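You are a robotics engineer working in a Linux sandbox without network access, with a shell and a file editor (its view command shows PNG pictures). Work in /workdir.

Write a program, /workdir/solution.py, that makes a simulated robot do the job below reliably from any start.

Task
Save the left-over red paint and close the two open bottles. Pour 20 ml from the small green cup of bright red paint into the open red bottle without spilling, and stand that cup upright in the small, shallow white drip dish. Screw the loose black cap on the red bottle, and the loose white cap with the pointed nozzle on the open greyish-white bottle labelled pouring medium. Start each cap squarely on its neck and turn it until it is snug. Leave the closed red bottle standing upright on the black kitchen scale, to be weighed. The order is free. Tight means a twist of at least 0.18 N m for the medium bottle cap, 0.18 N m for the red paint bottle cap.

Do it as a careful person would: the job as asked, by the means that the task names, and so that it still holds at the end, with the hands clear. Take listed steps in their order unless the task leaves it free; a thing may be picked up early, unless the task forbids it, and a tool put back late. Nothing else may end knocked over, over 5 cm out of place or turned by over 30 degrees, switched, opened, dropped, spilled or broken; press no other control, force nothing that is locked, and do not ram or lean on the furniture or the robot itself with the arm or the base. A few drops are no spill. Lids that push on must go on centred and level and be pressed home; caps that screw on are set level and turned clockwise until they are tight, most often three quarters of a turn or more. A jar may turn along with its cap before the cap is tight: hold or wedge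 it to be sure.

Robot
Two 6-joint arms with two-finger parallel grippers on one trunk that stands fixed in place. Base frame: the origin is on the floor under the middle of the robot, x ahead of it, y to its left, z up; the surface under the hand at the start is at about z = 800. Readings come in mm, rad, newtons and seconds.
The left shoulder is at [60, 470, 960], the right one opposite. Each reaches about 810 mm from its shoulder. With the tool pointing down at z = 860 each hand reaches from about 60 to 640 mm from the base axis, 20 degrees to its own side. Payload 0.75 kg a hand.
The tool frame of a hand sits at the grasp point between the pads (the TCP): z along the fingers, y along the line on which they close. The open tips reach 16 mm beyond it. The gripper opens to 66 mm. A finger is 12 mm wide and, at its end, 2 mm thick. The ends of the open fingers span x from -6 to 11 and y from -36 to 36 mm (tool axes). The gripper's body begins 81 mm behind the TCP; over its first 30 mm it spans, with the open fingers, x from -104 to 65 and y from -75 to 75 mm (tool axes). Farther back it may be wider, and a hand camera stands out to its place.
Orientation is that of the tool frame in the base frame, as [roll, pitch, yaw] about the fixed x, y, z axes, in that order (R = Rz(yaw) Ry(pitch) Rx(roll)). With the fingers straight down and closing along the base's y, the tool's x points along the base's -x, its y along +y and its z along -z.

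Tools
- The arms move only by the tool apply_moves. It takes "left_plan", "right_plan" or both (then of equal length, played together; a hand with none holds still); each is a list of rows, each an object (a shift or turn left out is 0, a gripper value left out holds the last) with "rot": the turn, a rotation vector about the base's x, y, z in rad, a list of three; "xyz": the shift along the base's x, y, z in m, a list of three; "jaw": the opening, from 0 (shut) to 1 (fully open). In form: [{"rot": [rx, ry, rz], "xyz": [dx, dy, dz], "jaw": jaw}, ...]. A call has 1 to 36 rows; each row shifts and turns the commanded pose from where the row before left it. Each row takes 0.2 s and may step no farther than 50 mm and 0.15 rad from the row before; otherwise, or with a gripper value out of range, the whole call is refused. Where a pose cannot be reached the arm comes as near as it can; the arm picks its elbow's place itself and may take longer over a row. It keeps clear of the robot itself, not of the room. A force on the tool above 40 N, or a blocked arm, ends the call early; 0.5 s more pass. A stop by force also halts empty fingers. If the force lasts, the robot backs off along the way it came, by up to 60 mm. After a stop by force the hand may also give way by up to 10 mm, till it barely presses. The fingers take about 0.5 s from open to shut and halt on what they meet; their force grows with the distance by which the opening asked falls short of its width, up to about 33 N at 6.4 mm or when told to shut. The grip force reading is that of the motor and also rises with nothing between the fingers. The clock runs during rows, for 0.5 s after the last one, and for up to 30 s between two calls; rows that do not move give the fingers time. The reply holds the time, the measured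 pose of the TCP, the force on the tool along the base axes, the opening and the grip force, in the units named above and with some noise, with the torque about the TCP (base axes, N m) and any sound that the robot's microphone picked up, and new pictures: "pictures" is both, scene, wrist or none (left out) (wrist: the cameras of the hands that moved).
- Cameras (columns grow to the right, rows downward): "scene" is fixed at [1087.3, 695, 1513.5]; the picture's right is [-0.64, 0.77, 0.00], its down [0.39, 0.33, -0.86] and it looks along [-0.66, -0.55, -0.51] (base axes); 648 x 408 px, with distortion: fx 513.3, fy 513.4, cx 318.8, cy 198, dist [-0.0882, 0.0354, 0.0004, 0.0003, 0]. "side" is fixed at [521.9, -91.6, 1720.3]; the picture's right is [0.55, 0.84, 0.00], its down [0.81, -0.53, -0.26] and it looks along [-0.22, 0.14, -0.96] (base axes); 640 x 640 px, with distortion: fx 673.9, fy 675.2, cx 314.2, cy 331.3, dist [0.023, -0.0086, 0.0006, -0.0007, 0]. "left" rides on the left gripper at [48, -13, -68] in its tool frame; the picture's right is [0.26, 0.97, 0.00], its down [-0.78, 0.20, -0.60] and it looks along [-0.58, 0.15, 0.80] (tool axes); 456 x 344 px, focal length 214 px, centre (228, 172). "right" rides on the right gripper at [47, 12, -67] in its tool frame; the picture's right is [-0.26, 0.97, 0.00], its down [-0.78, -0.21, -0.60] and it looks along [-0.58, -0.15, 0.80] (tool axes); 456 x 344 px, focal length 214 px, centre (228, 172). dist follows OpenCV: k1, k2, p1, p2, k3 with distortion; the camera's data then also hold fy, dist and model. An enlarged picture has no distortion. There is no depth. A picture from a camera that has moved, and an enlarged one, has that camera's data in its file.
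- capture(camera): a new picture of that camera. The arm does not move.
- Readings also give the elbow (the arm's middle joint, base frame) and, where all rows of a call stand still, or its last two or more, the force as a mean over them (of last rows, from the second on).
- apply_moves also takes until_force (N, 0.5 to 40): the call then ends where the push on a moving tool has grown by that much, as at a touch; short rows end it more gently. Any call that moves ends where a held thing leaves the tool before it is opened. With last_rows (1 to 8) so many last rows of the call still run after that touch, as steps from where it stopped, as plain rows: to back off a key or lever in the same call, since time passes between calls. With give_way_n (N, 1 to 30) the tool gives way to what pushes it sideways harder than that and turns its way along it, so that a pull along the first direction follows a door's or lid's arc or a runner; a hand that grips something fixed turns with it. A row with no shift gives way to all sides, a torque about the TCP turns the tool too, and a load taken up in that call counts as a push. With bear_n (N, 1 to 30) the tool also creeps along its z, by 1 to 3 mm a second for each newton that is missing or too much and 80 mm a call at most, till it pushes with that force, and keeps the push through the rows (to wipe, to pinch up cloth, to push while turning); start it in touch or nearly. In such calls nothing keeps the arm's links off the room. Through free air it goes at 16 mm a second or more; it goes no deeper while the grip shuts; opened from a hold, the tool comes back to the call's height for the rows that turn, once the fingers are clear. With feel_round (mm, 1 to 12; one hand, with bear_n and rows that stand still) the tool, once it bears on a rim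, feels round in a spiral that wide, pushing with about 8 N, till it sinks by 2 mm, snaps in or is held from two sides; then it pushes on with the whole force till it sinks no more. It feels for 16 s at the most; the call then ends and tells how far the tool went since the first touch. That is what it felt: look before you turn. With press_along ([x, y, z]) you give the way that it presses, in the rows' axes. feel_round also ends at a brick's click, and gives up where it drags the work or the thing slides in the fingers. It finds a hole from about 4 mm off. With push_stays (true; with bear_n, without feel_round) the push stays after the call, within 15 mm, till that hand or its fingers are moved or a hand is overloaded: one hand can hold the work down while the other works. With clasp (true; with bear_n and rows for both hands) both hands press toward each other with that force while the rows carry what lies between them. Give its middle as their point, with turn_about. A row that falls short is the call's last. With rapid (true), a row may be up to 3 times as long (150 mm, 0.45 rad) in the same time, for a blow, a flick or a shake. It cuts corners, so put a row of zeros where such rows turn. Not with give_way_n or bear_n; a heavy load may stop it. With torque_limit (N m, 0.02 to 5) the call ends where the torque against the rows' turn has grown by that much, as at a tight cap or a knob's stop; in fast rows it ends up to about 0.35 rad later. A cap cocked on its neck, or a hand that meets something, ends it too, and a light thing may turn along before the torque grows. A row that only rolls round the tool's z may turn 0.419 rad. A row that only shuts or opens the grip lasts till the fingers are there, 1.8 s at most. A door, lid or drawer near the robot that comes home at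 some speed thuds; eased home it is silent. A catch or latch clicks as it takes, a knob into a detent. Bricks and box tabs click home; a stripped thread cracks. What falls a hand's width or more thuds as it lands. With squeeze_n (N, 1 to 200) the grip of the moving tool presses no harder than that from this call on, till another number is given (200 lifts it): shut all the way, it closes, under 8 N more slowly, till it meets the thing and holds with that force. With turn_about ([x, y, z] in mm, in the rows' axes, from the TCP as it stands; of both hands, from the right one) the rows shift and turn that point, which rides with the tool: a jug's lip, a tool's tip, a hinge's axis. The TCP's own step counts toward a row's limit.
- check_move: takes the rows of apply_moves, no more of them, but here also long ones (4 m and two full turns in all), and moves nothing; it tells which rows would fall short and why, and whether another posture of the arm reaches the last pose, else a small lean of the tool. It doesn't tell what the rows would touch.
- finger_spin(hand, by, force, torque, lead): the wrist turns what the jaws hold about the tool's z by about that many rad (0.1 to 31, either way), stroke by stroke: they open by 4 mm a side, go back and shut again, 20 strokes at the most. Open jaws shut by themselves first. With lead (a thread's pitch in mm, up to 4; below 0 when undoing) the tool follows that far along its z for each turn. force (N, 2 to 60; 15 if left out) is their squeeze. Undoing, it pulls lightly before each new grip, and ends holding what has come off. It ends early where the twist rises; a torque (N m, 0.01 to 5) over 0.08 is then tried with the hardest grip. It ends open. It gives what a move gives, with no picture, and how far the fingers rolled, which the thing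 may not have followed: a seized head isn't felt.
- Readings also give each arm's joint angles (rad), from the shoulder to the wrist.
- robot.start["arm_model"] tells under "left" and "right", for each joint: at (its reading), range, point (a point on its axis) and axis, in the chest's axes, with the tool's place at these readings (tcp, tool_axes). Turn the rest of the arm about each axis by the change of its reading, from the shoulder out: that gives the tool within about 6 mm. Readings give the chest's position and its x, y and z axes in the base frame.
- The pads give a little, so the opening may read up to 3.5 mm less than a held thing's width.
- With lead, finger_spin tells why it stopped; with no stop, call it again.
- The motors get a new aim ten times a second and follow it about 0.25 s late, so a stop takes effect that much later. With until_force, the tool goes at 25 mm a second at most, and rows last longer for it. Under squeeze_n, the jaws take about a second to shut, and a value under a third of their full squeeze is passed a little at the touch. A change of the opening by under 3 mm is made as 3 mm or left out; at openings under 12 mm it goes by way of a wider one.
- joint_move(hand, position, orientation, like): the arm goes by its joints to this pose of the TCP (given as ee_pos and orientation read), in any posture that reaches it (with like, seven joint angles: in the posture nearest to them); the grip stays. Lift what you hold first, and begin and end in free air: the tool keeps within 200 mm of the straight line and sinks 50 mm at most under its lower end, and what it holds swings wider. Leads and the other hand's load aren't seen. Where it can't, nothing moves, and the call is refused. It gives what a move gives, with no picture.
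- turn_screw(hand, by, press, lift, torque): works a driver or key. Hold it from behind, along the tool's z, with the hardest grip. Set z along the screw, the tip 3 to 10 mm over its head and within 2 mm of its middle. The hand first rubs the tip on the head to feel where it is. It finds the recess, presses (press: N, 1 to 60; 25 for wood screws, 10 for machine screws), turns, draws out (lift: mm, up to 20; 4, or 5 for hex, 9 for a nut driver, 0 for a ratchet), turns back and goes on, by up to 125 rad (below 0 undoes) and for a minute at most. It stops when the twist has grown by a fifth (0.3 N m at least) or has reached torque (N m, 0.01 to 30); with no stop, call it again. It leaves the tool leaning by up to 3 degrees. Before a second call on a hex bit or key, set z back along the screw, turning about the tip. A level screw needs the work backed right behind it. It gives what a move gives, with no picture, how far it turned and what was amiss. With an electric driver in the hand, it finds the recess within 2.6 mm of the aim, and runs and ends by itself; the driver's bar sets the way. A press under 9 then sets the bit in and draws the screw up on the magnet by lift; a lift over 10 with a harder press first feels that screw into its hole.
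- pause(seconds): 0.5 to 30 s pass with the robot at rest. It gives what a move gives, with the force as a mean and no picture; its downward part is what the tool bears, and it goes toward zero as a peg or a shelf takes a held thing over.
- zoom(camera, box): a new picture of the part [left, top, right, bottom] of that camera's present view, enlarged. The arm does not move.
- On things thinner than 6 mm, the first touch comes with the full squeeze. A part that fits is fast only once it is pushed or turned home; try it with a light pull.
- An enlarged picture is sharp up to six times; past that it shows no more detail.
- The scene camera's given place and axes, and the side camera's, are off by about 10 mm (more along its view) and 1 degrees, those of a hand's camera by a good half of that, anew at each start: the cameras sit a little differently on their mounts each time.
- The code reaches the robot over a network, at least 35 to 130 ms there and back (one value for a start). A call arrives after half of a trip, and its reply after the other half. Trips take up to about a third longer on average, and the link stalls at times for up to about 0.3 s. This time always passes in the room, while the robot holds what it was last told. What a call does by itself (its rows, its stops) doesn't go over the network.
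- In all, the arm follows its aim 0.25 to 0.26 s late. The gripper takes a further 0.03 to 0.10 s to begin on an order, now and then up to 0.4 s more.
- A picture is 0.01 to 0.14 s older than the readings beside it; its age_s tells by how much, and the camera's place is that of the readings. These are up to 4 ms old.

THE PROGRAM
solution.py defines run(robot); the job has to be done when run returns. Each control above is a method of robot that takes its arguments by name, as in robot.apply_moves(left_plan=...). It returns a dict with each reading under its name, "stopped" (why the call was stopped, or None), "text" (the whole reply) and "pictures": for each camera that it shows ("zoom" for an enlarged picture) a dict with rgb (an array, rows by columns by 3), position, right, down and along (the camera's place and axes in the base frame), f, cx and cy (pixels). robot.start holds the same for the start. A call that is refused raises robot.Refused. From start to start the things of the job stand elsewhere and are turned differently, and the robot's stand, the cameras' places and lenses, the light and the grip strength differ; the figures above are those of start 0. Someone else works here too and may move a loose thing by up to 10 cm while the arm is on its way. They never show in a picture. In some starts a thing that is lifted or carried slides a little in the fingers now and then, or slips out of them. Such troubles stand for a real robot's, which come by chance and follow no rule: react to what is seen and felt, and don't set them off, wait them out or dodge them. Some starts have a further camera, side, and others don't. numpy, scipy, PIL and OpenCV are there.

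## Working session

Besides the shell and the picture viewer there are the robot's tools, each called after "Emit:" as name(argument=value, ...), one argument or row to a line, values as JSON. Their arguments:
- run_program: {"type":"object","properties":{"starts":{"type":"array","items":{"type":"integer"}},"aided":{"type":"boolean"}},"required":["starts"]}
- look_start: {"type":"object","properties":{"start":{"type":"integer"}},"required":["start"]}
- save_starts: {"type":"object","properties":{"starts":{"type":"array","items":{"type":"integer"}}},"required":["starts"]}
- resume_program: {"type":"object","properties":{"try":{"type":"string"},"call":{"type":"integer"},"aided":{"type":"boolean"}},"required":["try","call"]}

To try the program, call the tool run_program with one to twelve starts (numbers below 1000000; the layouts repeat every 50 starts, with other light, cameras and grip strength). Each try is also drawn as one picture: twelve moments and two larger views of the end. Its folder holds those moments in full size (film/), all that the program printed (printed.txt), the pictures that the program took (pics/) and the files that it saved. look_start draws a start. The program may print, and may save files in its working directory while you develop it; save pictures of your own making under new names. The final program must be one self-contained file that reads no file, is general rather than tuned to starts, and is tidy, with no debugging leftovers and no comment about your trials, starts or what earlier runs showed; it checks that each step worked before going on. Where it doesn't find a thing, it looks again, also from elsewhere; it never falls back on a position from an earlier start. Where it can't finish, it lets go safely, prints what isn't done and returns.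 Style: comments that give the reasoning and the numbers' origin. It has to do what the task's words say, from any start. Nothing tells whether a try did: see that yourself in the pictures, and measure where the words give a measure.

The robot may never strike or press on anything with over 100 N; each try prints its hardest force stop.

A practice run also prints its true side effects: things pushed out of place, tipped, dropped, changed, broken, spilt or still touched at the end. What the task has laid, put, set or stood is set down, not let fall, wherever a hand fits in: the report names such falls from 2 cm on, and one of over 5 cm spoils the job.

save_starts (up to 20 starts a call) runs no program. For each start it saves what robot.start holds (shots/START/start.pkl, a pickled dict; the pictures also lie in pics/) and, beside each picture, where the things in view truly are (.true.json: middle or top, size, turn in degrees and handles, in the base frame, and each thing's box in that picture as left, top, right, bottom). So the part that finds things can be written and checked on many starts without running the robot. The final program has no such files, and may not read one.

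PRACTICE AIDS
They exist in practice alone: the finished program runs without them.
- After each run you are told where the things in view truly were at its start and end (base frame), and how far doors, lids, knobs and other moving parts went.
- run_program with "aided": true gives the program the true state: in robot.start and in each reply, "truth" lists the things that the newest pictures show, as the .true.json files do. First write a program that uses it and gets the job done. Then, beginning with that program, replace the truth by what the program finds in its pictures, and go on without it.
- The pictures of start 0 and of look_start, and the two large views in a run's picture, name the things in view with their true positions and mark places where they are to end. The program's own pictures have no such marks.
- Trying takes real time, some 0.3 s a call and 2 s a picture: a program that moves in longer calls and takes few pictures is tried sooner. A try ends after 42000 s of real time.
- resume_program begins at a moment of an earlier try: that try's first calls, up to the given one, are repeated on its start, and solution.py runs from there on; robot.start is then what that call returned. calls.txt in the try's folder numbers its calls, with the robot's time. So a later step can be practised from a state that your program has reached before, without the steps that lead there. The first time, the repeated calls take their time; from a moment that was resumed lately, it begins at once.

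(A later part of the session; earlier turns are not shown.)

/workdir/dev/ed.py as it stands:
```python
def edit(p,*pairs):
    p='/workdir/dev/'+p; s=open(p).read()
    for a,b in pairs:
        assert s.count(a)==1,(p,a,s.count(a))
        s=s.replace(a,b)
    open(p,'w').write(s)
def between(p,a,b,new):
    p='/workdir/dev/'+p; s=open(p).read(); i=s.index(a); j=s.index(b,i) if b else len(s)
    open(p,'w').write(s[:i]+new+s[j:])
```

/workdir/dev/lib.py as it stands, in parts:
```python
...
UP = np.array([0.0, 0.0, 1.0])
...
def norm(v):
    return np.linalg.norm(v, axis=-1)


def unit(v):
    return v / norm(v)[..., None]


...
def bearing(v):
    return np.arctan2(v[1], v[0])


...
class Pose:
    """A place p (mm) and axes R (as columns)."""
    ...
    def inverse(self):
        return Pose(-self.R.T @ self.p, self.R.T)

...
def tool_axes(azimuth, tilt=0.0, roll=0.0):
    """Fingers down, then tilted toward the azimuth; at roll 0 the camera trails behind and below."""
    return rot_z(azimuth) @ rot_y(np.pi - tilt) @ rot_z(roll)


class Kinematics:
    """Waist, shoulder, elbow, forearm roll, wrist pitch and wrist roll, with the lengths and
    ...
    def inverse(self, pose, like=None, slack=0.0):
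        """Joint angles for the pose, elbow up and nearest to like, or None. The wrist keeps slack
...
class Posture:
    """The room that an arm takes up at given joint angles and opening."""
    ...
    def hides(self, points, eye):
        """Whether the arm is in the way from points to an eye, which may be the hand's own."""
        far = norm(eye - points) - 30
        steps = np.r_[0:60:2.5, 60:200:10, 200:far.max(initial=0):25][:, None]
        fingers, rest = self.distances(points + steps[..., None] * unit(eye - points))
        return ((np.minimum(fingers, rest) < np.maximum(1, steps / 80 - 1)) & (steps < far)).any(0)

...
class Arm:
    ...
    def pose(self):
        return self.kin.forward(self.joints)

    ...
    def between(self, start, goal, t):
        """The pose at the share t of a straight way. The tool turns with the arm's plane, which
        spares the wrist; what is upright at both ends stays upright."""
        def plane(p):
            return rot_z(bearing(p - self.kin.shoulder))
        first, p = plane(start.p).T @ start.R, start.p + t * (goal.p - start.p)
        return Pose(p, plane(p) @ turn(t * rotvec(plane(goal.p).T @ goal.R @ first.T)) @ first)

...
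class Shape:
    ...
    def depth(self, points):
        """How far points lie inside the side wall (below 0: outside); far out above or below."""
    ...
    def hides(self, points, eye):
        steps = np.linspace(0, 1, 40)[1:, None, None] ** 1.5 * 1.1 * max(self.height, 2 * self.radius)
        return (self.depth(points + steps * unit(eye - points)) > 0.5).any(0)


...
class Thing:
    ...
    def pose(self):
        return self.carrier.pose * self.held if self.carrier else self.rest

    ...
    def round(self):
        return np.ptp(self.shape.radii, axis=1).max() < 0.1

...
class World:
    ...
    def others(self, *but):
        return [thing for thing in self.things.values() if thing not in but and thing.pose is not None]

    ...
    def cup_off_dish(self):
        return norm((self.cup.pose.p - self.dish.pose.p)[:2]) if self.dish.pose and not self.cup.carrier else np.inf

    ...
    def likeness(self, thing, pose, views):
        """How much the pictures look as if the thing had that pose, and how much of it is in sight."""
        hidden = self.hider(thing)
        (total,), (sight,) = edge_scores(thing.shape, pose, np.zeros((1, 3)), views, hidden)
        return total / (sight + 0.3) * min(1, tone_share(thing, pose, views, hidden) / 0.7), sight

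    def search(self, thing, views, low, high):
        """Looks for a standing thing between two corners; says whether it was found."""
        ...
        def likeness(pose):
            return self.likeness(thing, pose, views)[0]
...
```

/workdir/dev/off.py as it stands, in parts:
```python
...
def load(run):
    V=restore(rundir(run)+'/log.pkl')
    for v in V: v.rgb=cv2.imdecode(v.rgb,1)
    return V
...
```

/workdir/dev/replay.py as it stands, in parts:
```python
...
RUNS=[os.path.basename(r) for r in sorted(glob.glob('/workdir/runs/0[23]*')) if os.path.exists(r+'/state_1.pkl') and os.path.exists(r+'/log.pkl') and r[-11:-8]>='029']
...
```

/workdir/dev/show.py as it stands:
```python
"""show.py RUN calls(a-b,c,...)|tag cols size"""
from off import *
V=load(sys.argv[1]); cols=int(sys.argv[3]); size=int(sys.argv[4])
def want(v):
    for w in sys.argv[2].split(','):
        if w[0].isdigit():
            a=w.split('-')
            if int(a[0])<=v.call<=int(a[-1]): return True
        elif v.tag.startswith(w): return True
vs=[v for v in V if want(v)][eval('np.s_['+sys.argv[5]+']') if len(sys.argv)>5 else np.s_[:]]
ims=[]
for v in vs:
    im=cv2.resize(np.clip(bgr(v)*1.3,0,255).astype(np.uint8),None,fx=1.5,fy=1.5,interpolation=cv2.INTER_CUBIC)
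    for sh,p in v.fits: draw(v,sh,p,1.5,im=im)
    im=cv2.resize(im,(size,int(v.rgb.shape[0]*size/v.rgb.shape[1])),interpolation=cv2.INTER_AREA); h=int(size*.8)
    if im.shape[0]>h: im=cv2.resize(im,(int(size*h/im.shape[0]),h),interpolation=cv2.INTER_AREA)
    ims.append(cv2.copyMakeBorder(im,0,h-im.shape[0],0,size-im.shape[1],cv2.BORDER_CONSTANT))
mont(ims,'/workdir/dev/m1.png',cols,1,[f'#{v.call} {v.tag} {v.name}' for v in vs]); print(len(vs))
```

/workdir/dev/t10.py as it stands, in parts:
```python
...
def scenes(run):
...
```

View /workdir/dev/m1.png

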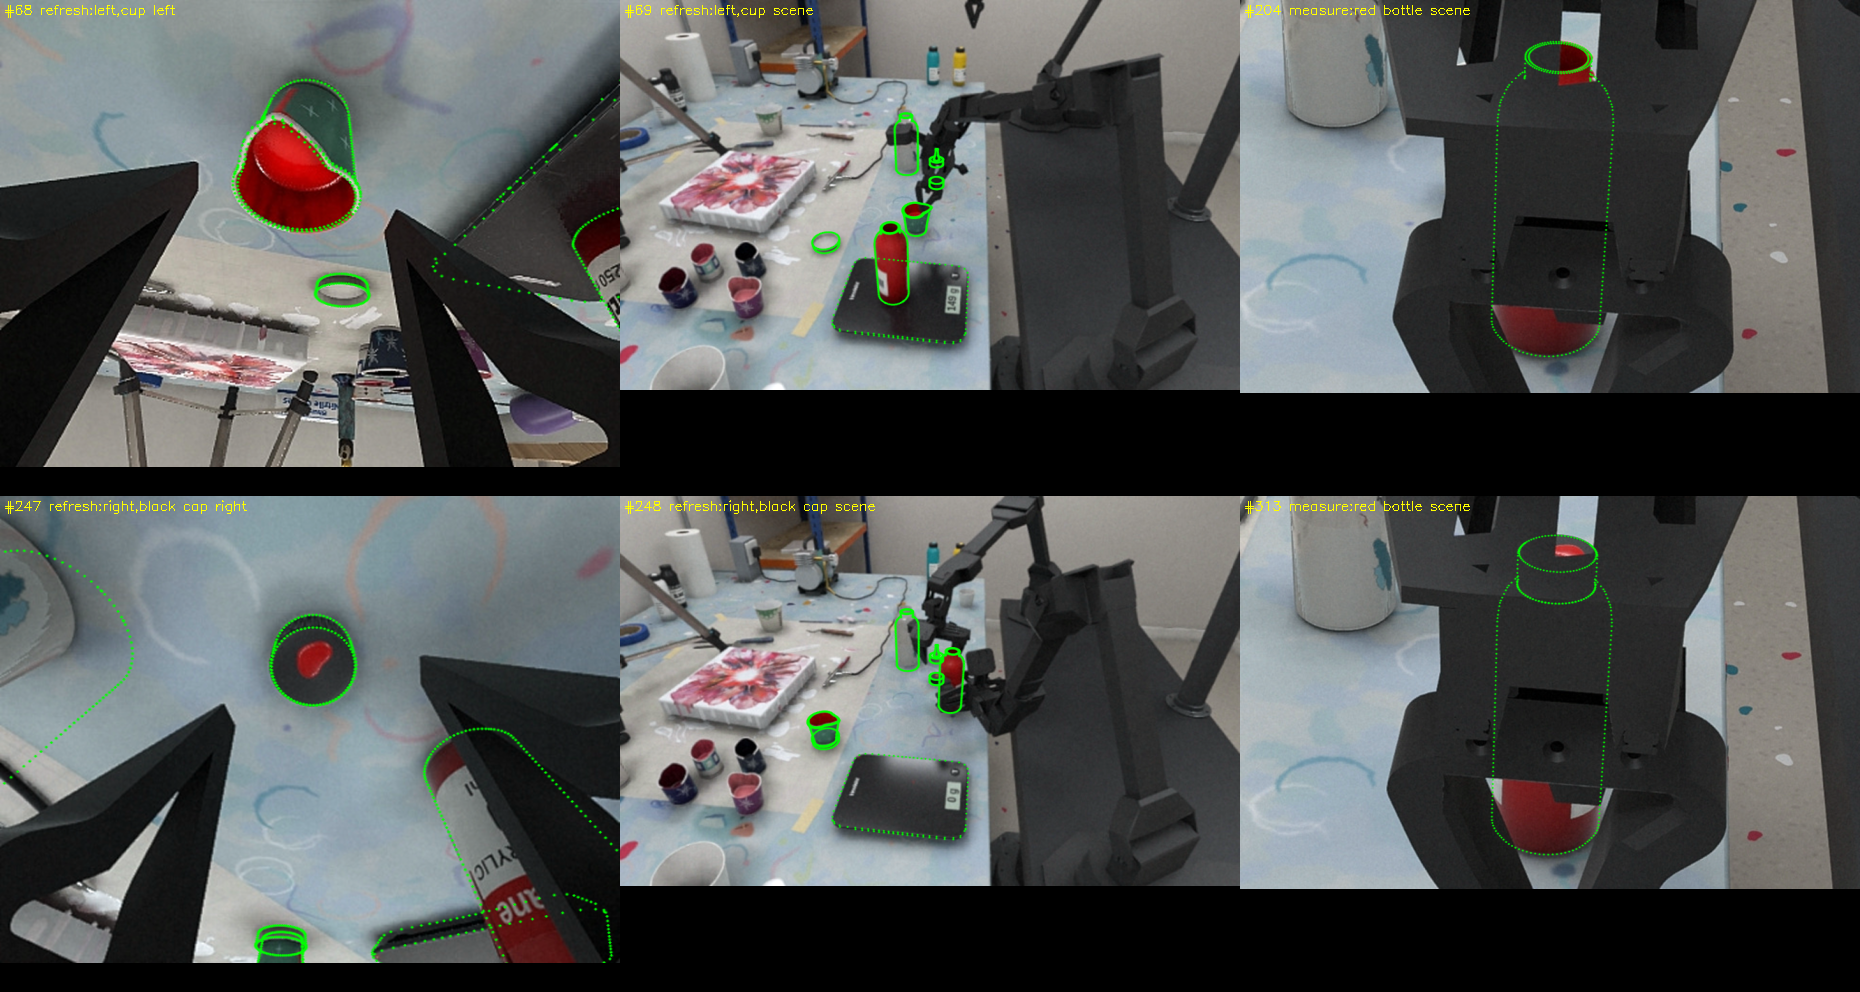

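```bash
cd /workdir; cat runs/037_start79/printed.txt | cut -c1-160; grep -v "settle\|weigh\|jaws\|tip:\|carry\|release\|take:" runs/037_start79/notes.txt | cut -c1-170 | sed -n '1,62p'
```

```text
['scene', 'right', 'left']
Trying to pour 20 ml into the red bottle: the red bottle is no longer where it was
19.5 ml poured
Trying to stand the cup in the dish: the cup doesn't stand squarely in the dish
Trying to stand the cup in the dish: the cup can't be set down there as it is held
Trying to stand the cup in the dish: the cup can't be set down there as it is held
Trying to close the red bottle: the black cap sits askew in the fingers
time 1352.8 calls 831 pics 265 cpu 224
   0.0 #0 ===== 0 find the things
  57.9 #24 search:scale True [375. 347. 800.] true-mine [5.3 2.9 0. ] tilt 0 
  57.9 #24 search:red bottle True [303.  81. 800.] true-mine [ 3.4  3.4 -0.7] tilt 0 
  57.9 #24 search:cup True [415. 144. 800.] true-mine [3.7 3.4 0.2] tilt 0 cpu 19
  57.9 #24 search:black cap True [358. -43. 800.] true-mine [1.7 2.7 0. ] tilt 0 
  57.9 #24 search:medium bottle True [438. -73. 800.] true-mine [1.8 2.5 0. ] tilt 0 
  57.9 #24 search:white cap True [ 369. -152.  800.] true-mine [ 1.3  2.2 -0.8] tilt 0 
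  57.9 #24 search:dish True [600. 152. 800.] true-mine [4.3 0.9 0.5] tilt 0 
  57.9 #24 ===== 1 pour 20 ml into the red bottle
  93.7 #28 refresh:left,red bottle False 
  93.7 #30 measure:red bottle,left at [302.6  80.6 800. ] moved [0. 0. 0.] [0. 0. 0.] deg tilt 0.0 like 0.55 true-mine [ 3.4  3.4 -0.7] tilt 0 
 123.2 #50 refresh:left,scale False 
 123.2 #52 measure_held:red bottle,left at [392.8 345.9 837.2] moved [-1.2 -0.9 -1.9] [ 0.1  0.3 -0. ] deg tilt 0.3 like 0.50 true-mine [ 5.3  1.7 -0.9] tilt 0 
 134.1 #60 measure_held:red bottle,left at [394.8 347.  818.2] moved [ 0.2  0.2 -0.4] [0.2 0.  0. ] deg tilt 0.1 like 0.47 true-mine [5.3 2.1 0.1] tilt 0 
 142.8 #64 put:left,scale  
 142.8 #65 measure:red bottle at [394.6 346.2 818. ] moved [-0.1 -0.8  0. ] [0. 0. 0.] deg tilt 0.0 like 0.39 true-mine [ 5.4  2.8 -0.7] tilt 0 
 164.1 #69 refresh:left,cup False 
 164.1 #71 measure:cup,left at [415.6 142.4 800. ] moved [ 0.3 -1.2  0. ] [0.  0.  2.8] deg tilt 0.0 like 0.50 true-mine [3.4 4.6 0.2] tilt 0 
 199.3 #89 search:red bottle False [395. 346. 818.]  
 199.3 #89 refresh:left,red bottle TROUBLE the red bottle is no longer where it was
 213.1 #94 refresh:left False 
 213.1 #96 measure_held:cup,left at [387.7 165.8 822.4] moved [-0.1  0.5 -0.5] [ 0.4 -0.2  0.9] deg tilt 0.4 like 0.46 true-mine [ 1.4  4.3 -0.2] tilt 0 
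 220.3 #101 measure_held:cup,left at [391.3 167.6 800.2] moved [0.2 0.2 0.6] [-0.8 -0.1 -4.5] deg tilt 1.3 like 0.47 true-mine [0.9 3.9 0. ] tilt 0 
 231.8 #106 put:left  
 231.8 #110 ===== 1 pour 20 ml into the red bottle
 249.9 #116 refresh:left,cup False 
 249.9 #118 measure:cup,left at [389.1 168.3 800. ] moved [-2.2  0.8  0. ] [ 0.  0. -1.] deg tilt 0.0 like 0.47 true-mine [2.9 3.7 0.2] tilt 0 
 280.6 #132 search:dish False [600. 152. 800.]  
 280.6 #132 refresh:left,red bottle False 
 288.8 #140 measure:red bottle,left,right at [394.9 347.1 818. ] moved [0.2 0.9 0. ] [0. 0. 0.] deg tilt 0.0 like 0.46 true-mine [ 5.1  1.9 -0.7] tilt 0 
 288.8 #143 measure_held:cup,left,right at [380.3 422.1 949. ] moved [ 0.3 -0.6  0. ] [ 0.9 -1.   1.8] deg tilt 1.3 like 0.49 true-mine [ 6.1  3.3 -0.8] tilt 0 
 359.5 #207 ===== 2 stand the cup in the dish
 370.8 #212 refresh:left,dish False 
 370.8 #214 measure_held:cup,left at [600.6 147.9 826.8] moved [ 1.  -0.1  0.7] [ -0.5  -1.3 -10.4] deg tilt 1.2 like 0.41 true-mine [0.9 3.7 0.4] tilt 2 
 370.8 #216 measure:dish,left at [600.1 151.9 800. ] moved [ 0.3 -0.2  0. ] [0. 0. 0.] deg tilt 0.0 like 0.45 true-mine [3.9 1.1 0.5] tilt 0 
 389.4 #228 measure_held:cup,left at [599.4 149.4 803.7] moved [-0.2 -2.   0.3] [ 1.6  1.2 -0.6] deg tilt 1.8 like 0.22 true-mine [0.  6.3 4.5] tilt 11 
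 399.8 #232 put:left,dish  
 399.8 #233 measure:cup at [592.9 151.7 808.6] moved [-6.5  2.4  4.6] [-0.5 10.4  4.2] deg tilt 10.4 like 0.55 true-mine [2.3 2.8 0.1] tilt 11 
 399.8 #237 ===== 2 stand the cup in the dish
 409.8 #242 refresh:left,cup False 
 409.8 #244 measure:cup,left at [593.  151.3 805.4] moved [ 0.1 -0.4 -3.2] [ 1.2  2.5 -5.9] deg tilt 12.9 like 0.47 true-mine [1.  4.4 3.5] tilt 11 
 431.4 #257 search:dish True [601. 150. 800.] true-mine [-3.5  3.3  0.5] tilt 0 
 431.4 #257 refresh:left,dish False 
 431.4 #259 measure_held:cup,left at [600.1 152.5 827.5] moved [-1.7  1.   1.7] [-1.2 -1.4 -0.5] deg tilt 2.1 like 0.39 true-mine [ 1.6  2.8 -0.3] tilt 3 
 431.4 #261 measure:dish,left at [604.1 150.  800. ] moved [2.6 0.2 0. ] [0. 0. 0.] deg tilt 0.0 like 0.21 true-mine [-6.1  3.   0.5] tilt 0 
 450.5 #274 measure_held:cup,left at [599.6 152.3 806.4] moved [-4.2  1.4  8.8] [11.4  8.  -2.1] deg tilt 13.9 like 0.20 true-mine [1.9 6.1 6.6] tilt 0 
 453.5 #275 put:left,dish TROUBLE the cup can't be set down there as it is held
 460.3 #279 search:medium bottle False [438. -73. 800.]  
 460.3 #279 search:white cap False [ 369. -152.  800.]  
 460.3 #279 refresh:left False 
 460.3 #281 measure_held:cup,left at [469.3 144.2 822.4] moved [ 0.2 -3.7  3. ] [-8.1 10.5 -6.6] deg tilt 13.3 like 0.32 true-mine [4.6 3.4 2.5] tilt 14 
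 468.9 #287 search:white cap False [ 369. -152.  800.]  
 468.9 #287 refresh:left False 
 468.9 #289 measure_held:cup,left at [468.6 152.  817.2] moved [ 2.   1.4 -0.3] [ 1.5 -0.4  2.7] deg tilt 2.1 like 0.31 true-mine [3.3 2.9 3. ] tilt 2 
 477.8 #295 measure_held:cup,left at [468.4 147.1 798.8] moved [ 0.   0.1 -0. ] [-0.3  0.1  1.1] deg tilt 0.2 like 0.28 true-mine [3.6 1.8 2.4] tilt 4 
 489.5 #299 put:left  cpu 5
 489.5 #303 search:dish True [591. 158. 800.] true-mine [ 8.4 -5.4  0.5] tilt 0 
 489.5 #303 ===== 2 stand the cup in the dish
 498.7 #308 refresh:left,cup False 
 498.7 #310 measure:cup,left at [467.6 144.6 800. ] moved [-0.7 -2.5  0. ] [0.  0.  4.6] deg tilt 0.0 like 0.59 true-mine [4.4 3.4 0.2] tilt 0 
 518.3 #322 search:dish True [596. 152. 800.] true-mine [2.5 0.5 0.5] tilt 0 
 518.3 #322 refresh:left,dish False 
```

```bash
cd /workdir; python3 dev/show.py 037_start79 88-89,213-216,227-228 4 480; cat > dev/t28.py <<'E'
from t10 import *
from replay import RUNS
rng=np.random.default_rng(0)
for run in [r for r in RUNS if not r.startswith(('033_start66','033_start70','033_start72','029'))][int(sys.argv[1])::2]:
    for W,g0 in scenes(run):
        if not g0[0].tag.startswith('refresh'): continue
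        for side in ((0,) if run.startswith('037') else (1,0)):
            g=[v for v in g0 if side or v.name!='side']
            for t in W.others():
                if t.pose.p[2]>819 or t is W.dish and W.cup_off_dish()<20: continue
                p=t.pose; l,s=W.likeness(t,p,g); line=None
                if s>.5 and l<W.FOUND:
                    per=' '.join('%s %.2f/%.1f'%(v.name,*W.likeness(t,p,[v])) for v in g)
                    ok=W.search(t,g,p.p-150,p.p+150); l2,s2=W.likeness(t,t.pose,g)
                    print(run,side,g[0].call,t.name,'NEEDED' if t.name in g[0].tag else '','%.2f/%.1f'%(l,s),'|',per,'|',ok and '%.2f/%.1f moved %.0f'%(l2,s2,norm(t.pose.p-p.p)),flush=True); t.pose=p
E
cd dev; export OMP_NUM_THREADS=1 OPENBLAS_NUM_THREADS=1; (python3 t28.py 0 > /tmp/r0.txt 2>&1 &) ; timeout 550 python3 t28.py 1 > /tmp/r1.txt 2>&1; sleep 10; sort /tmp/r0.txt /tmp/r1.txt > /tmp/ref.txt; wc -l /tmp/ref.txt; grep -E "NEEDED|moved" /tmp/ref.txt | cut -c1-170
```

```text
8
134 /tmp/ref.txt
033_start67 0 413 medium bottle NEEDED 0.18/1.7 | left 0.03/0.7 scene 0.26/1.0 | False
033_start67 1 428 medium bottle  0.19/1.8 | right 0.00/0.0 side 0.22/0.9 scene 0.10/0.8 | 0.31/1.7 moved 4
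033_start68 0 232 medium bottle  0.23/2.0 | left 0.10/1.0 scene 0.28/1.0 | 0.24/2.0 moved 141
033_start68 0 390 medium bottle  0.22/1.0 | right 0.00/0.0 scene 0.22/1.0 | 0.26/1.0 moved 8
033_start69 0 240 medium bottle  0.19/1.9 | left 0.00/1.0 scene 0.31/0.9 | 0.47/0.9 moved 142
033_start69 0 419 medium bottle  0.22/0.7 | right 0.00/0.0 scene 0.22/0.7 | 0.29/1.0 moved 10
033_start69 0 491 medium bottle  0.20/0.7 | right 0.00/0.0 scene 0.20/0.7 | 0.27/1.0 moved 8
033_start71 0 83 red bottle NEEDED 0.09/0.5 | left 0.00/0.0 scene 0.09/0.5 | False
033_start73 0 301 medium bottle  0.09/2.0 | left -0.00/1.0 scene 0.26/1.0 | 0.26/1.8 moved 98
033_start73 0 465 medium bottle NEEDED 0.15/1.6 | left -0.06/0.6 scene 0.26/1.0 | False
033_start73 0 480 medium bottle NEEDED 0.19/1.6 | left 0.03/0.6 scene 0.25/1.0 | False
033_start73 1 465 medium bottle NEEDED 0.22/2.6 | left -0.06/0.6 side 0.28/1.0 scene 0.26/1.0 | False
033_start73 1 495 medium bottle  0.10/1.9 | right 0.00/0.0 side 0.12/1.0 scene 0.06/1.0 | 0.32/2.0 moved 7
036_start66 0 340 medium bottle  0.17/2.0 | left 0.00/1.0 scene 0.29/1.0 | 0.29/2.0 moved 7
036_start66 0 340 red bottle NEEDED 0.14/1.2 | left 0.01/0.7 scene 0.41/0.5 | False
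036_start66 0 631 medium bottle  0.13/0.6 | right 0.00/0.0 scene 0.13/0.6 | 0.29/0.7 moved 5
036_start66 0 631 white cap NEEDED 0.24/1.0 | right 0.24/1.0 scene 0.00/0.0 | 0.38/1.0 moved 4
036_start66 0 96 red bottle NEEDED 0.18/0.8 | left 0.02/0.3 scene 0.21/0.4 | False
036_start66 1 518 medium bottle  0.15/1.4 | right 0.00/0.0 side 0.15/1.0 scene 0.09/0.4 | 0.35/1.4 moved 5
036_start66 1 631 medium bottle  0.15/1.6 | right 0.00/0.0 side 0.12/1.0 scene 0.13/0.6 | 0.37/1.7 moved 6
036_start70 0 163 medium bottle  0.24/1.0 | left 0.00/0.0 scene 0.24/1.0 | 0.29/1.0 moved 4
036_start70 0 193 medium bottle  0.24/1.0 | left 0.00/0.0 scene 0.24/1.0 | 0.26/1.0 moved 4
036_start72 0 163 medium bottle  0.20/1.0 | left 0.00/0.0 scene 0.20/1.0 | 0.32/1.0 moved 2
036_start72 0 193 medium bottle  0.20/1.0 | left 0.00/0.0 scene 0.20/1.0 | 0.29/1.0 moved 3
036_start72 0 209 medium bottle  0.17/1.5 | left 0.01/0.5 scene 0.21/1.0 | 0.25/1.5 moved 1
036_start72 0 235 medium bottle  0.19/2.0 | left 0.12/1.0 scene 0.22/1.0 | 0.30/2.0 moved 2
036_start72 0 251 medium bottle  0.21/1.3 | right 0.18/0.3 scene 0.17/1.0 | 0.29/1.3 moved 1
036_start72 0 330 medium bottle  0.24/1.0 | left 0.00/0.0 scene 0.24/1.0 | 0.31/1.0 moved 2
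036_start72 0 408 medium bottle NEEDED 0.23/1.7 | left 0.17/0.7 scene 0.21/1.0 | False
036_start72 0 48 dish  0.19/2.0 | left 0.00/1.0 scene 0.42/1.0 | 0.38/1.0 moved 103
036_start72 0 48 medium bottle  0.20/1.0 | left 0.00/0.0 scene 0.20/1.0 | 0.32/1.0 moved 2
036_start72 0 69 medium bottle  0.21/1.0 | left 0.00/0.0 scene 0.21/1.0 | 0.31/1.0 moved 2
036_start74 0 167 medium bottle  0.21/1.0 | left 0.00/0.0 scene 0.21/1.0 | 0.25/1.0 moved 4
036_start74 0 424 medium bottle  0.16/1.0 | right 0.00/0.0 scene 0.16/1.0 | 0.25/1.0 moved 3
036_start74 1 424 medium bottle  0.19/2.0 | right 0.00/0.0 side 0.19/1.0 scene 0.16/1.0 | 0.31/2.0 moved 3
036_start75 0 338 red bottle NEEDED 0.20/1.7 | left 0.01/0.7 scene 0.37/1.0 | 0.24/1.7 moved 3
036_start75 0 90 red bottle NEEDED 0.19/1.0 | left 0.09/0.7 scene 0.12/0.3 | False
036_start75 1 506 medium bottle  0.19/1.7 | right 0.00/0.0 side 0.20/1.0 scene 0.13/0.8 | 0.36/1.8 moved 4
037_start77 0 718 medium bottle  0.22/1.7 | left 0.06/0.7 scene 0.30/1.0 | 0.29/1.6 moved 8
037_start78 0 341 red bottle NEEDED -0.02/0.6 | right -0.02/0.6 scene 0.00/0.0 | False
037_start78 0 341 scale  0.22/1.5 | right 0.03/0.5 scene 0.32/1.0 | 0.24/1.5 moved 18
037_start78 0 374 red bottle NEEDED -0.02/0.6 | right -0.02/0.6 scene 0.00/0.0 | False
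037_start78 0 407 red bottle NEEDED -0.01/0.6 | right -0.01/0.6 scene 0.00/0.0 | False
037_start79 0 732 medium bottle  0.15/0.8 | right 0.00/0.0 scene 0.15/0.8 | 0.24/0.8 moved 9
037_start79 0 88 red bottle NEEDED 0.18/0.6 | left 0.05/0.4 scene 0.27/0.2 | False
```

View /workdir/dev/m1.png

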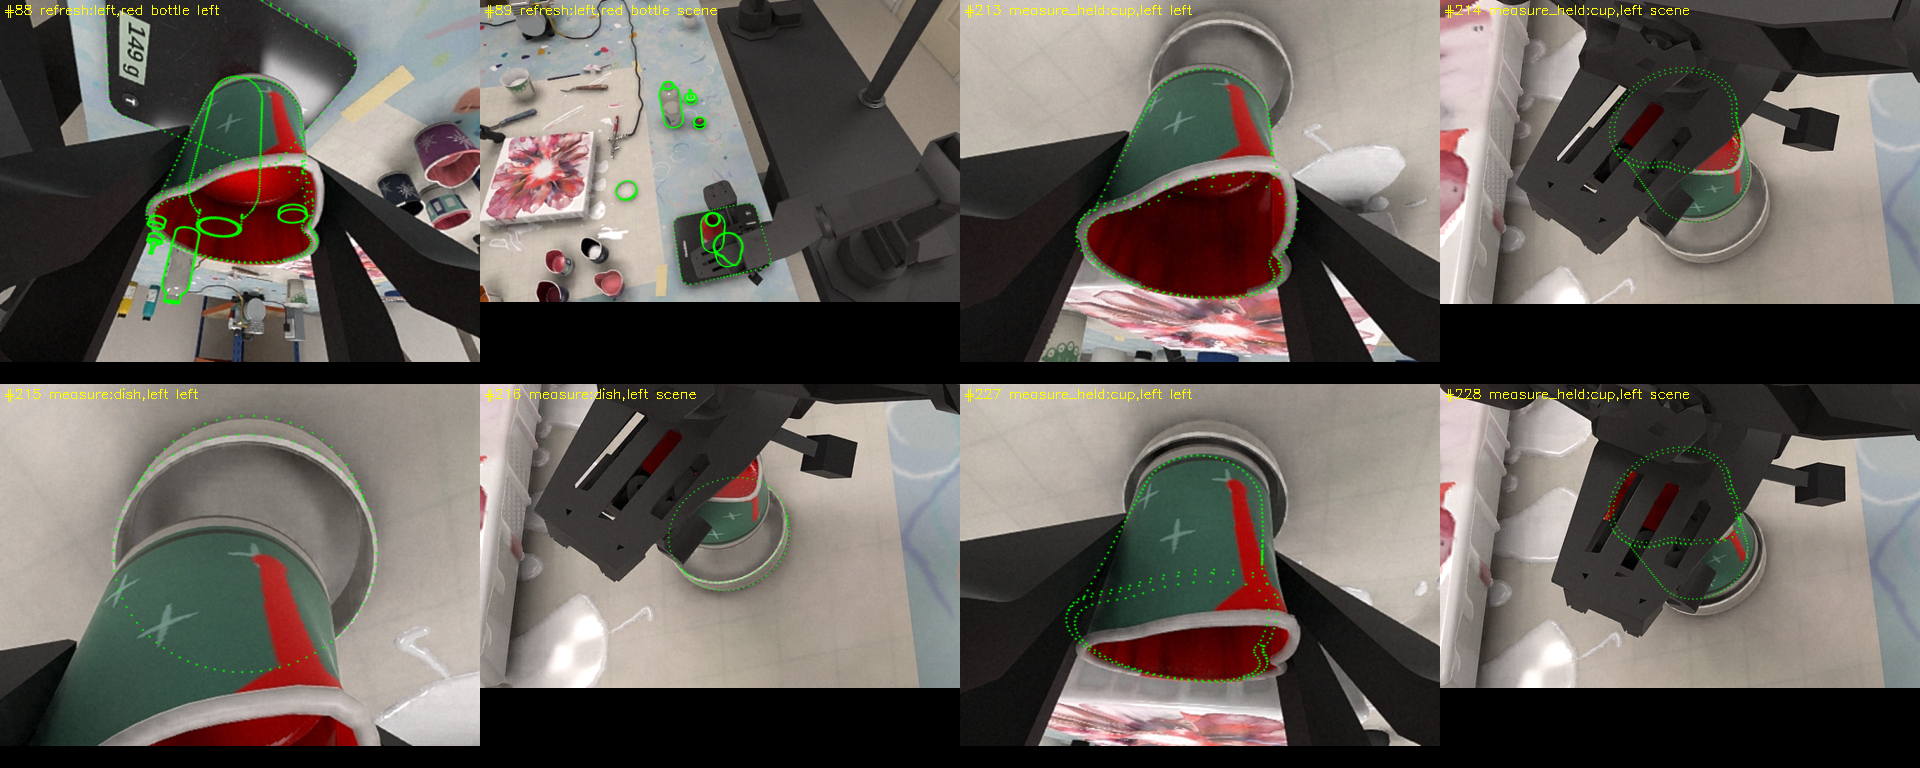

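```bash
cd /workdir; for r in runs/029* runs/033* runs/034* runs/035* runs/036* runs/037*; do [ -f $r/notes.txt ] && grep -B1 -A8 "measure:dish" $r/notes.txt | grep -E "measure" | head -4 | sed "s/^.*#[0-9]* /$(basename $r | sed 's/_start/ /') /" | sed 's/ at .*moved//' | cut -c1-150; done
```

```text
029 60 measure:dish,left [0.  1.2 0. ] [0. 0. 0.] deg tilt 0.0 like 0.46 true-mine [ 2.6 -0.1  0.5] tilt 0 
029 60 measure_held:cup,left [-0.5  0.7  1. ] [-0.5  1.  -0. ] deg tilt 1.1 like 0.51 true-mine [4.4 0.1 0.4] tilt 0 
029 60 measure:cup [0.5 0.4 0. ] [ 0.   0.  -0.4] deg tilt 0.0 like 0.60 true-mine [4.5 0.7 0.2] tilt 0 
029 61 measure:dish,left [ 0.3 -0.4  0. ] [0. 0. 0.] deg tilt 0.0 like 0.49 true-mine [1.7 1.3 0.5] tilt 0 
029 61 measure_held:cup,left [ 0.4 -2.   1.6] [-3.4  0.8 -1.6] deg tilt 3.3 like 0.48 true-mine [ 0.5  2.7 -0.6] tilt 3 
029 61 measure:cup [-0.8 -0.1  0. ] [ 0.   0.  -5.9] deg tilt 0.0 like 0.64 true-mine [1.2 2.9 0.2] tilt 0 
029 62 measure:dish,left [0.4 0.3 0. ] [0. 0. 0.] deg tilt 0.0 like 0.50 true-mine [0.3 3.9 0.5] tilt 0 
029 62 measure_held:cup,left [0.7 1.5 0.1] [-1.1  1.8 -1.5] deg tilt 2.4 like 0.44 true-mine [-0.6  1.7  1.3] tilt 1 
029 62 measure:cup [ 0.4 -2.1  0. ] [ 0.   0.  -3.6] deg tilt 0.0 like 0.60 true-mine [-1.3  3.7  0.2] tilt 0 
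029 63 measure:dish,left [0.  0.2 0. ] [0. 0. 0.] deg tilt 0.0 like 0.48 true-mine [-1.5  3.8  0.5] tilt 0 
029 63 measure_held:cup,left [ 1.1 -1.9  2.6] [2.3 1.  0.9] deg tilt 2.9 like 0.45 true-mine [-3.   5.2 -2.6] tilt 1 
029 63 measure:cup [-1.  -3.1  0. ] [ 0.   0.  -4.5] deg tilt 0.0 like 0.61 true-mine [-1.   8.2  0.2] tilt 0 
029 64 measure:dish,left [-0.5  0.2  0. ] [0. 0. 0.] deg tilt 0.0 like 0.51 true-mine [-7.6 11.6  0.5] tilt 0 
029 64 measure_held:cup,left [1.4 0.4 0.1] [ 2.2  1.2 -1.5] deg tilt 2.3 like 0.50 true-mine [-7.8 13.2  0.1] tilt 2 
029 64 measure:cup [-0.8  0.5  0. ] [ 0.   0.  -0.9] deg tilt 0.0 like 0.64 true-mine [-7.1 12.   0.2] tilt 0 
029 65 measure:dish,left [ 1.  -1.1  0. ] [0. 0. 0.] deg tilt 0.0 like 0.48 true-mine [ 5.4 -0.5  0.5] tilt 0 
029 65 measure_held:cup,left [-0.3  3.9  4.7] [ 7.8  2.1 -5.6] deg tilt 8.5 like 0.48 true-mine [ 4.6 -2.5  2.1] tilt 8 
029 65 measure:cup [-1.5 -0.4  0. ] [ 0.   0.  -2.8] deg tilt 0.0 like 0.63 true-mine [ 5.2 -2.4  0.2] tilt 0 
033 66 measure:dish,left [ 0.  -0.5  0. ] [0. 0. 0.] deg tilt 0.0 like 0.49 true-mine [-0.1  3.9  0.5] tilt 0 
033 66 measure_held:cup,left [0.4 1.3 0.8] [-0.5 -0.3 -2.4] deg tilt 0.7 like 0.45 true-mine [-1.1  4.5  0.6] tilt 1 
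033 66 measure:cup [ 1.2 -4.3  0. ] [ 0.   0.  11.9] deg tilt 0.0 like 0.34 true-mine [-2.4  9.5  4.2] tilt 13 
033 67 measure:dish,left [ 1.2 -0.2  0. ] [0. 0. 0.] deg tilt 0.0 like 0.45 true-mine [10.9 -5.6  0.5] tilt 0 
033 67 measure_held:cup,left [-0.5  1.7 -0.7] [ 0.1 -1.5  0.5] deg tilt 1.2 like 0.48 true-mine [10.1 -7.1  3.1] tilt 2 
033 67 measure:cup [-0.3 -1.9  0. ] [0. 0. 1.] deg tilt 0.0 like 0.64 true-mine [10.1 -4.8  0.2] tilt 0 
033 68 measure:dish,left [0.4 0.1 0. ] [0. 0. 0.] deg tilt 0.0 like 0.51 true-mine [-2.  -0.7  0.5] tilt 0 
033 68 measure_held:cup,left [-0.9  1.8  0.3] [2.1 0.5 0. ] deg tilt 2.5 like 0.54 true-mine [-4.4 -1.  -0.7] tilt 1 
033 68 measure:cup [-0.9 -1.   0. ] [0.  0.  0.1] deg tilt 0.0 like 0.66 true-mine [-2.9 -0.1  0.2] tilt 0 
033 69 measure:dish,left [0.6 0.4 0. ] [0. 0. 0.] deg tilt 0.0 like 0.48 true-mine [ 7.4 -1.6  0.5] tilt 0 
033 69 measure_held:cup,left [ 1.1  0.9 -0.3] [ 1.1 -0.4  0.2] deg tilt 1.6 like 0.53 true-mine [ 5.5 -2.4 -0.6] tilt 1 
033 69 measure:cup [-0.  -0.6  0. ] [ 0.   0.  -0.5] deg tilt 0.0 like 0.62 true-mine [ 6.4 -2.2  0.2] tilt 0 
033 70 measure:dish,left [-0.1 -0.1  0. ] [0. 0. 0.] deg tilt 0.0 like 0.47 true-mine [2.3 1.4 0.5] tilt 0 
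033 70 measure_held:cup,left [-1.1 -0.3 -0.5] [ 0.2 -0.9 -0.7] deg tilt 0.9 like 0.55 true-mine [2.9 1.1 1.6] tilt 1 
033 70 measure:cup [1.  0.5 0. ] [ 0.   0.  -3.3] deg tilt 0.0 like 0.62 true-mine [1.3 0.6 0.2] tilt 0 
033 71 measure:dish,left [0.8 0.4 0. ] [0. 0. 0.] deg tilt 0.0 like 0.48 true-mine [ 3.9 -5.4  0.5] tilt 0 
033 71 measure_held:cup,left [-1.  -1.1 -0.1] [ 0.3 -0.1 -0.7] deg tilt 0.9 like 0.52 true-mine [ 5.3 -6.   0.3] tilt 1 
033 71 measure:cup [ 0.1 -0.4  0. ] [ 0.   0.  -2.7] deg tilt 0.0 like 0.61 true-mine [ 5.6 -5.7  0.2] tilt 0 
033 72 measure:dish,left [-1.3  0.7  0. ] [0. 0. 0.] deg tilt 0.0 like 0.51 true-mine [ 2.6 -5.1  0.5] tilt 0 
033 72 measure_held:cup,left [-1.7 -1.1 -0.3] [-0.5 -0.4  2.3] deg tilt 0.4 like 0.56 true-mine [ 1.7 -5.8  1.1] tilt 1 
033 72 measure:cup [-0.1 -0.2  0. ] [0.  0.  0.1] deg tilt 0.0 like 0.64 true-mine [ 1.9 -6.3  0.2] tilt 0 
033 73 measure:dish,left [ 0.2 -0.1  0. ] [0. 0. 0.] deg tilt 0.0 like 0.29 true-mine [-1.3  5.9  0.5] tilt 0 
033 73 measure_held:cup,left [ 2.  -1.8  2.1] [-0.8  0.5  1. ] deg tilt 0.8 like 0.49 true-mine [-2.1  5.4 -0.1] tilt 1 
033 73 measure:cup [0.3 0.5 0. ] [ 0.   0.  -2.2] deg tilt 0.0 like 0.63 true-mine [-3.3  5.5  0.2] tilt 0 
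036 66 measure:dish,left [ 0.  -0.5  0. ] [0. 0. 0.] deg tilt 0.0 like 0.49 true-mine [0.8 3.7 0.5] tilt 0 
036 66 measure_held:cup,left [0.1 1.6 0.5] [-0.3  0.2  1.2] deg tilt 0.9 like 0.47 true-mine [-1.1  4.2  0.4] tilt 0 
036 66 measure_held:cup,left [ 0.2 -3.9  5. ] [-7.7 -4.8  1.6] deg tilt 9.4 like 0.48 true-mine [ 0.8  4.9 -1.3] tilt 10 
036 66 measure:dish,left [ 0.3 -0.3  0. ] [0. 0. 0.] deg tilt 0.0 like 0.49 true-mine [0.4 4.  0.5] tilt 0 
036 70 measure:dish,left [-0.4  0.   0. ] [0. 0. 0.] deg tilt 0.0 like 0.46 true-mine [2.  1.3 0.5] tilt 0 
036 70 measure_held:cup,left [ 2.1 -0.4  2.3] [-0.2 -3.3 -0.7] deg tilt 3.2 like 0.54 true-mine [ 0.7  1.3 -1. ] tilt 4 
036 70 measure_held:cup,left [ 0.1  0.4 -0.9] [ 0.3 -0.8 -0.4] deg tilt 1.0 like 0.53 true-mine [-0.2  1.   0.2] tilt 0 
036 70 measure:cup [-1.1 -0.4  0. ] [ 0.   0.  -6.6] deg tilt 0.0 like 0.62 true-mine [1.5 1.4 0.2] tilt 0 
036 72 measure:dish,left [-1.5 -0.9  0. ] [0. 0. 0.] deg tilt 0.0 like 0.46 true-mine [ 2.8 -4.   0.5] tilt 0 
036 72 measure_held:cup,left [-0.1 -0.1 -1.9] [-0.7 -1.2 -1.7] deg tilt 1.4 like 0.45 true-mine [ 0.7 -5.9 -1.7] tilt 1 
036 72 measure_held:cup,left [-1.1 -0.8 -1.4] [ 0.7  1.1 -0.3] deg tilt 1.6 like 0.50 true-mine [ 1.9 -4.8  3.1] tilt 2 
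036 72 measure:cup [ 1.2 -0.1  0. ] [0.  0.  0.1] deg tilt 0.0 like 0.63 true-mine [ 1.2 -5.2  0.2] tilt 0 
036 74 measure:dish,left [ 0.6 -0.3  0. ] [0. 0. 0.] deg tilt 0.0 like 0.49 true-mine [-2.7 -1.8  0.5] tilt 0 
036 74 measure_held:cup,left [-1.3 -0.1  0.4] [-1.2  2.4  0.7] deg tilt 3.2 like 0.53 true-mine [-3.5 -1.4 -1.3] tilt 1 
036 74 measure_held:cup,left [ 0.5 -0.  -1. ] [ 0.6 -0.4  2. ] deg tilt 0.9 like 0.46 true-mine [-3.7 -1.8  1.5] tilt 1 
036 74 measure:cup [-0.1 -0.2  0. ] [ 0.   0.  -2.7] deg tilt 0.0 like 0.61 true-mine [-4.  -1.9  0.2] tilt 0 
036 75 measure:dish,left [-0.3  0.7  0. ] [0. 0. 0.] deg tilt 0.0 like 0.51 true-mine [-0.9 -4.   0.5] tilt 0 
036 75 measure_held:cup,left [-3.7 -2.4  0.8] [-1.6  4.  -2. ] deg tilt 4.3 like 0.47 true-mine [ 1.  -1.8 -0.7] tilt 1 
036 75 measure_held:cup,left [ 7.  -0.2  5.8] [ 1.2 -7.4 -1.2] deg tilt 7.5 like 0.52 true-mine [-3.1 -1.8  1.4] tilt 7 
036 75 measure_held:cup,left [-2.1 -2.6  5.6] [-0.5  6.8  4. ] deg tilt 6.4 like 0.43 true-mine [-2.9  0.8  2.5] tilt 6 
036 76 measure:dish,left [ 1.2 -1.6  0. ] [0. 0. 0.] deg tilt 0.0 like 0.45 true-mine [5.1 1.4 0.5] tilt 0 
036 76 measure_held:cup,left [1.2 0.7 0.5] [ 2.3 -0.3  1. ] deg tilt 2.6 like 0.38 true-mine [4.4 0.6 0.7] tilt 1 
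036 76 measure_held:cup,left [-1.2  1.2  2.3] [-0.6  1.3  5.6] deg tilt 1.2 like 0.51 true-mine [ 5.1 -0.   0. ] tilt 2 
036 76 measure:cup [ 0.3 -0.5  0. ] [0. 0. 2.] deg tilt 0.0 like 0.61 true-mine [ 5.2 -0.2  0.2] tilt 0 
037 77 measure_held:cup,left [ 1.9 -0.2 -0. ] [ 0.2 -1.8  0.9] deg tilt 1.7 like 0.50 true-mine [7.7 0.4 0.3] tilt 0 
037 77 measure:dish,left [-1.2  1.1  0. ] [0. 0. 0.] deg tilt 0.0 like 0.35 true-mine [ 9.  -0.9  0.5] tilt 0 
037 77 measure_held:cup,left [-0.7 -3.3  6.1] [-3.9  0.8 -7.2] deg tilt 3.9 like 0.51 true-mine [ 7.7  0.8 -0.2] tilt 4 
037 77 measure:cup [-2.4  0.9  0. ] [0.  0.  5.1] deg tilt 0.0 like 0.53 true-mine [9.6 0.7 0.2] tilt 0 
037 78 measure_held:cup,left [ 0.4 -0.8 -0.3] [ 0.9 -0.7  0.9] deg tilt 1.3 like 0.31 true-mine [-6.3  6.6  0.1] tilt 0 
037 78 measure:dish,left [0.6 0.6 0. ] [0. 0. 0.] deg tilt 0.0 like 0.45 true-mine [-4.2  4.7  0.5] tilt 0 
037 78 measure_held:cup,left [-2.1  1.5  0.5] [-0.4  0.6  0.7] deg tilt 0.6 like 0.45 true-mine [-3.7  4.9  0.1] tilt 1 
037 78 measure:cup [1.6 0.5 0. ] [0.  0.  0.3] deg tilt 0.0 like 0.52 true-mine [-6.1  3.6  0.2] tilt 0 
037 79 measure_held:cup,left [ 1.  -0.1  0.7] [ -0.5  -1.3 -10.4] deg tilt 1.2 like 0.41 true-mine [0.9 3.7 0.4] tilt 2 
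037 79 measure:dish,left [ 0.3 -0.2  0. ] [0. 0. 0.] deg tilt 0.0 like 0.45 true-mine [3.9 1.1 0.5] tilt 0 
037 79 measure_held:cup,left [-0.2 -2.   0.3] [ 1.6  1.2 -0.6] deg tilt 1.8 like 0.22 true-mine [0.  6.3 4.5] tilt 11 
037 79 measure:cup [-6.5  2.4  4.6] [-0.5 10.4  4.2] deg tilt 10.4 like 0.55 true-mine [2.3 2.8 0.1] tilt 11 
037 80 measure_held:cup,left [0.8 0.4 1.1] [-1.3  0.4  1.6] deg tilt 2.1 like 0.41 true-mine [-1.8  6.6 -0.4] tilt 1 
037 80 measure:dish,left [-0.3  0.7  0. ] [0. 0. 0.] deg tilt 0.0 like 0.51 true-mine [-0.4  7.2  0.5] tilt 0 
037 80 measure_held:cup,left [-1.4 -0.   0.8] [-0.   1.3  0.2] deg tilt 1.5 like 0.55 true-mine [-1.1  6.6 -0.8] tilt 0 
037 80 measure:cup [1.4 0.4 0. ] [ 0.   0.  -5.8] deg tilt 0.0 like 0.55 true-mine [-1.8  7.2  0.2] tilt 0 
```

```bash
cd /workdir/dev; python3 - <<'E'
from ed import *
between('src/50_shape.py','    def hides(self, points, eye):','def edge_strengths','''    def hides(self, points, eye):
        """Whether it is in the way from points to an eye; tried where the rays cross the ball about it."""
        rays, radius = unit(eye - points), np.hypot(self.height / 2, self.radius)
        first = np.maximum(((UP * self.height / 2 - points) * rays).sum(-1) - radius, 0)
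        steps = first + np.linspace(0, 1, 40)[1:, None] ** 1.5 * 2 * radius
        return ((self.depth(points + steps[..., None] * rays) > 0.5) & (steps < norm(eye - points))).any(0)


''')
E
cat src/*.py > lib.py; cat > t29.py <<'E'
from off import *
class R: pass
rows=[]
pts=np.array(list(product(np.arange(290,560,30),np.arange(-280,400,30),(810,880,950))),float)
C=[(240,0,170),(200,-130,170),(200,-130,260),(140,-200,260),(240,0,280),(200,130,170),(140,200,260)]
for f in sorted(glob.glob('/workdir/shots/*/start.pkl'),key=lambda f:int(f.split('/')[-2]))[:50]:
    s=pickle.load(open(f,'rb')); row=[]
    for name in ('left','right'):
        kin=Kinematics(s,name)
        for cam in ('scene','side'):
            eye=np.array(s['pictures'][cam]['position'])
            for c in C:
                p=kin.shoulder+np.array(c)*[1,kin.side,1]; q=kin.inverse(Pose(p,tool_axes(bearing(p-kin.shoulder))))
                row.append(Posture(kin,q,66).hides(pts,eye).mean()*100 if q is not None else -1)
    rows.append(row)
    if max(row[0],row[7],row[14],row[21])>1: print(f.split('/')[-2],np.round(s['pictures']['scene']['position']),np.round(s['pictures']['side']['position']),np.round(row).astype(int).reshape(4,-1).tolist())
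print(np.mean(rows,0).reshape(4,-1))
E
python3 t29.py
```

```text
2 [ 503.  556. 1544.] [ 455.  -89. 2112.] [[3, 0, -1, -1, -1, 0, -1], [0, 0, -1, -1, -1, 0, -1], [0, 0, -1, -1, -1, 0, -1], [0, 0, -1, -1, -1, 0, -1]]
4 [ 362.  751. 1364.] [ 373.  -67. 1731.] [[28, 0, -1, -1, -1, 21, -1], [0, 0, -1, -1, -1, 0, -1], [0, 0, -1, -1, -1, 0, -1], [0, 0, -1, -1, -1, 0, -1]]
6 [ 218.  539. 1626.] [ 499.  -55. 1761.] [[21, 41, -1, -1, -1, 0, -1], [0, 0, -1, -1, -1, 0, -1], [0, 0, -1, -1, -1, 0, -1], [0, 0, -1, -1, -1, 0, -1]]
10 [ 238.  659. 1452.] [ 416. -113. 1753.] [[90, 42, -1, -1, -1, 51, -1], [0, 0, -1, -1, -1, 0, -1], [0, 0, -1, -1, -1, 0, -1], [0, 0, -1, -1, -1, 0, -1]]
30 [ -78.  526. 1588.] [ 296. -117. 2146.] [[17, 37, -1, -1, -1, 7, -1], [0, 0, -1, -1, -1, 0, -1], [0, 0, -1, -1, -1, 0, -1], [0, 0, -1, -1, -1, 0, -1]]
31 [  -1.  542. 1675.] [ 439. -204. 2182.] [[16, 39, -1, -1, -1, 0, -1], [0, 0, -1, -1, -1, 0, -1], [0, 0, -1, -1, -1, 0, -1], [0, 0, -1, -1, -1, 0, -1]]
[[ 3.52  3.17 -1.   -1.   -1.    1.58 -1.  ]
 [ 0.    0.34 -1.   -1.   -1.    0.   -1.  ]
 [ 0.    0.01 -1.   -1.   -1.    0.   -1.  ]
 [ 0.    0.14 -1.   -1.   -1.    0.   -1.  ]]
```

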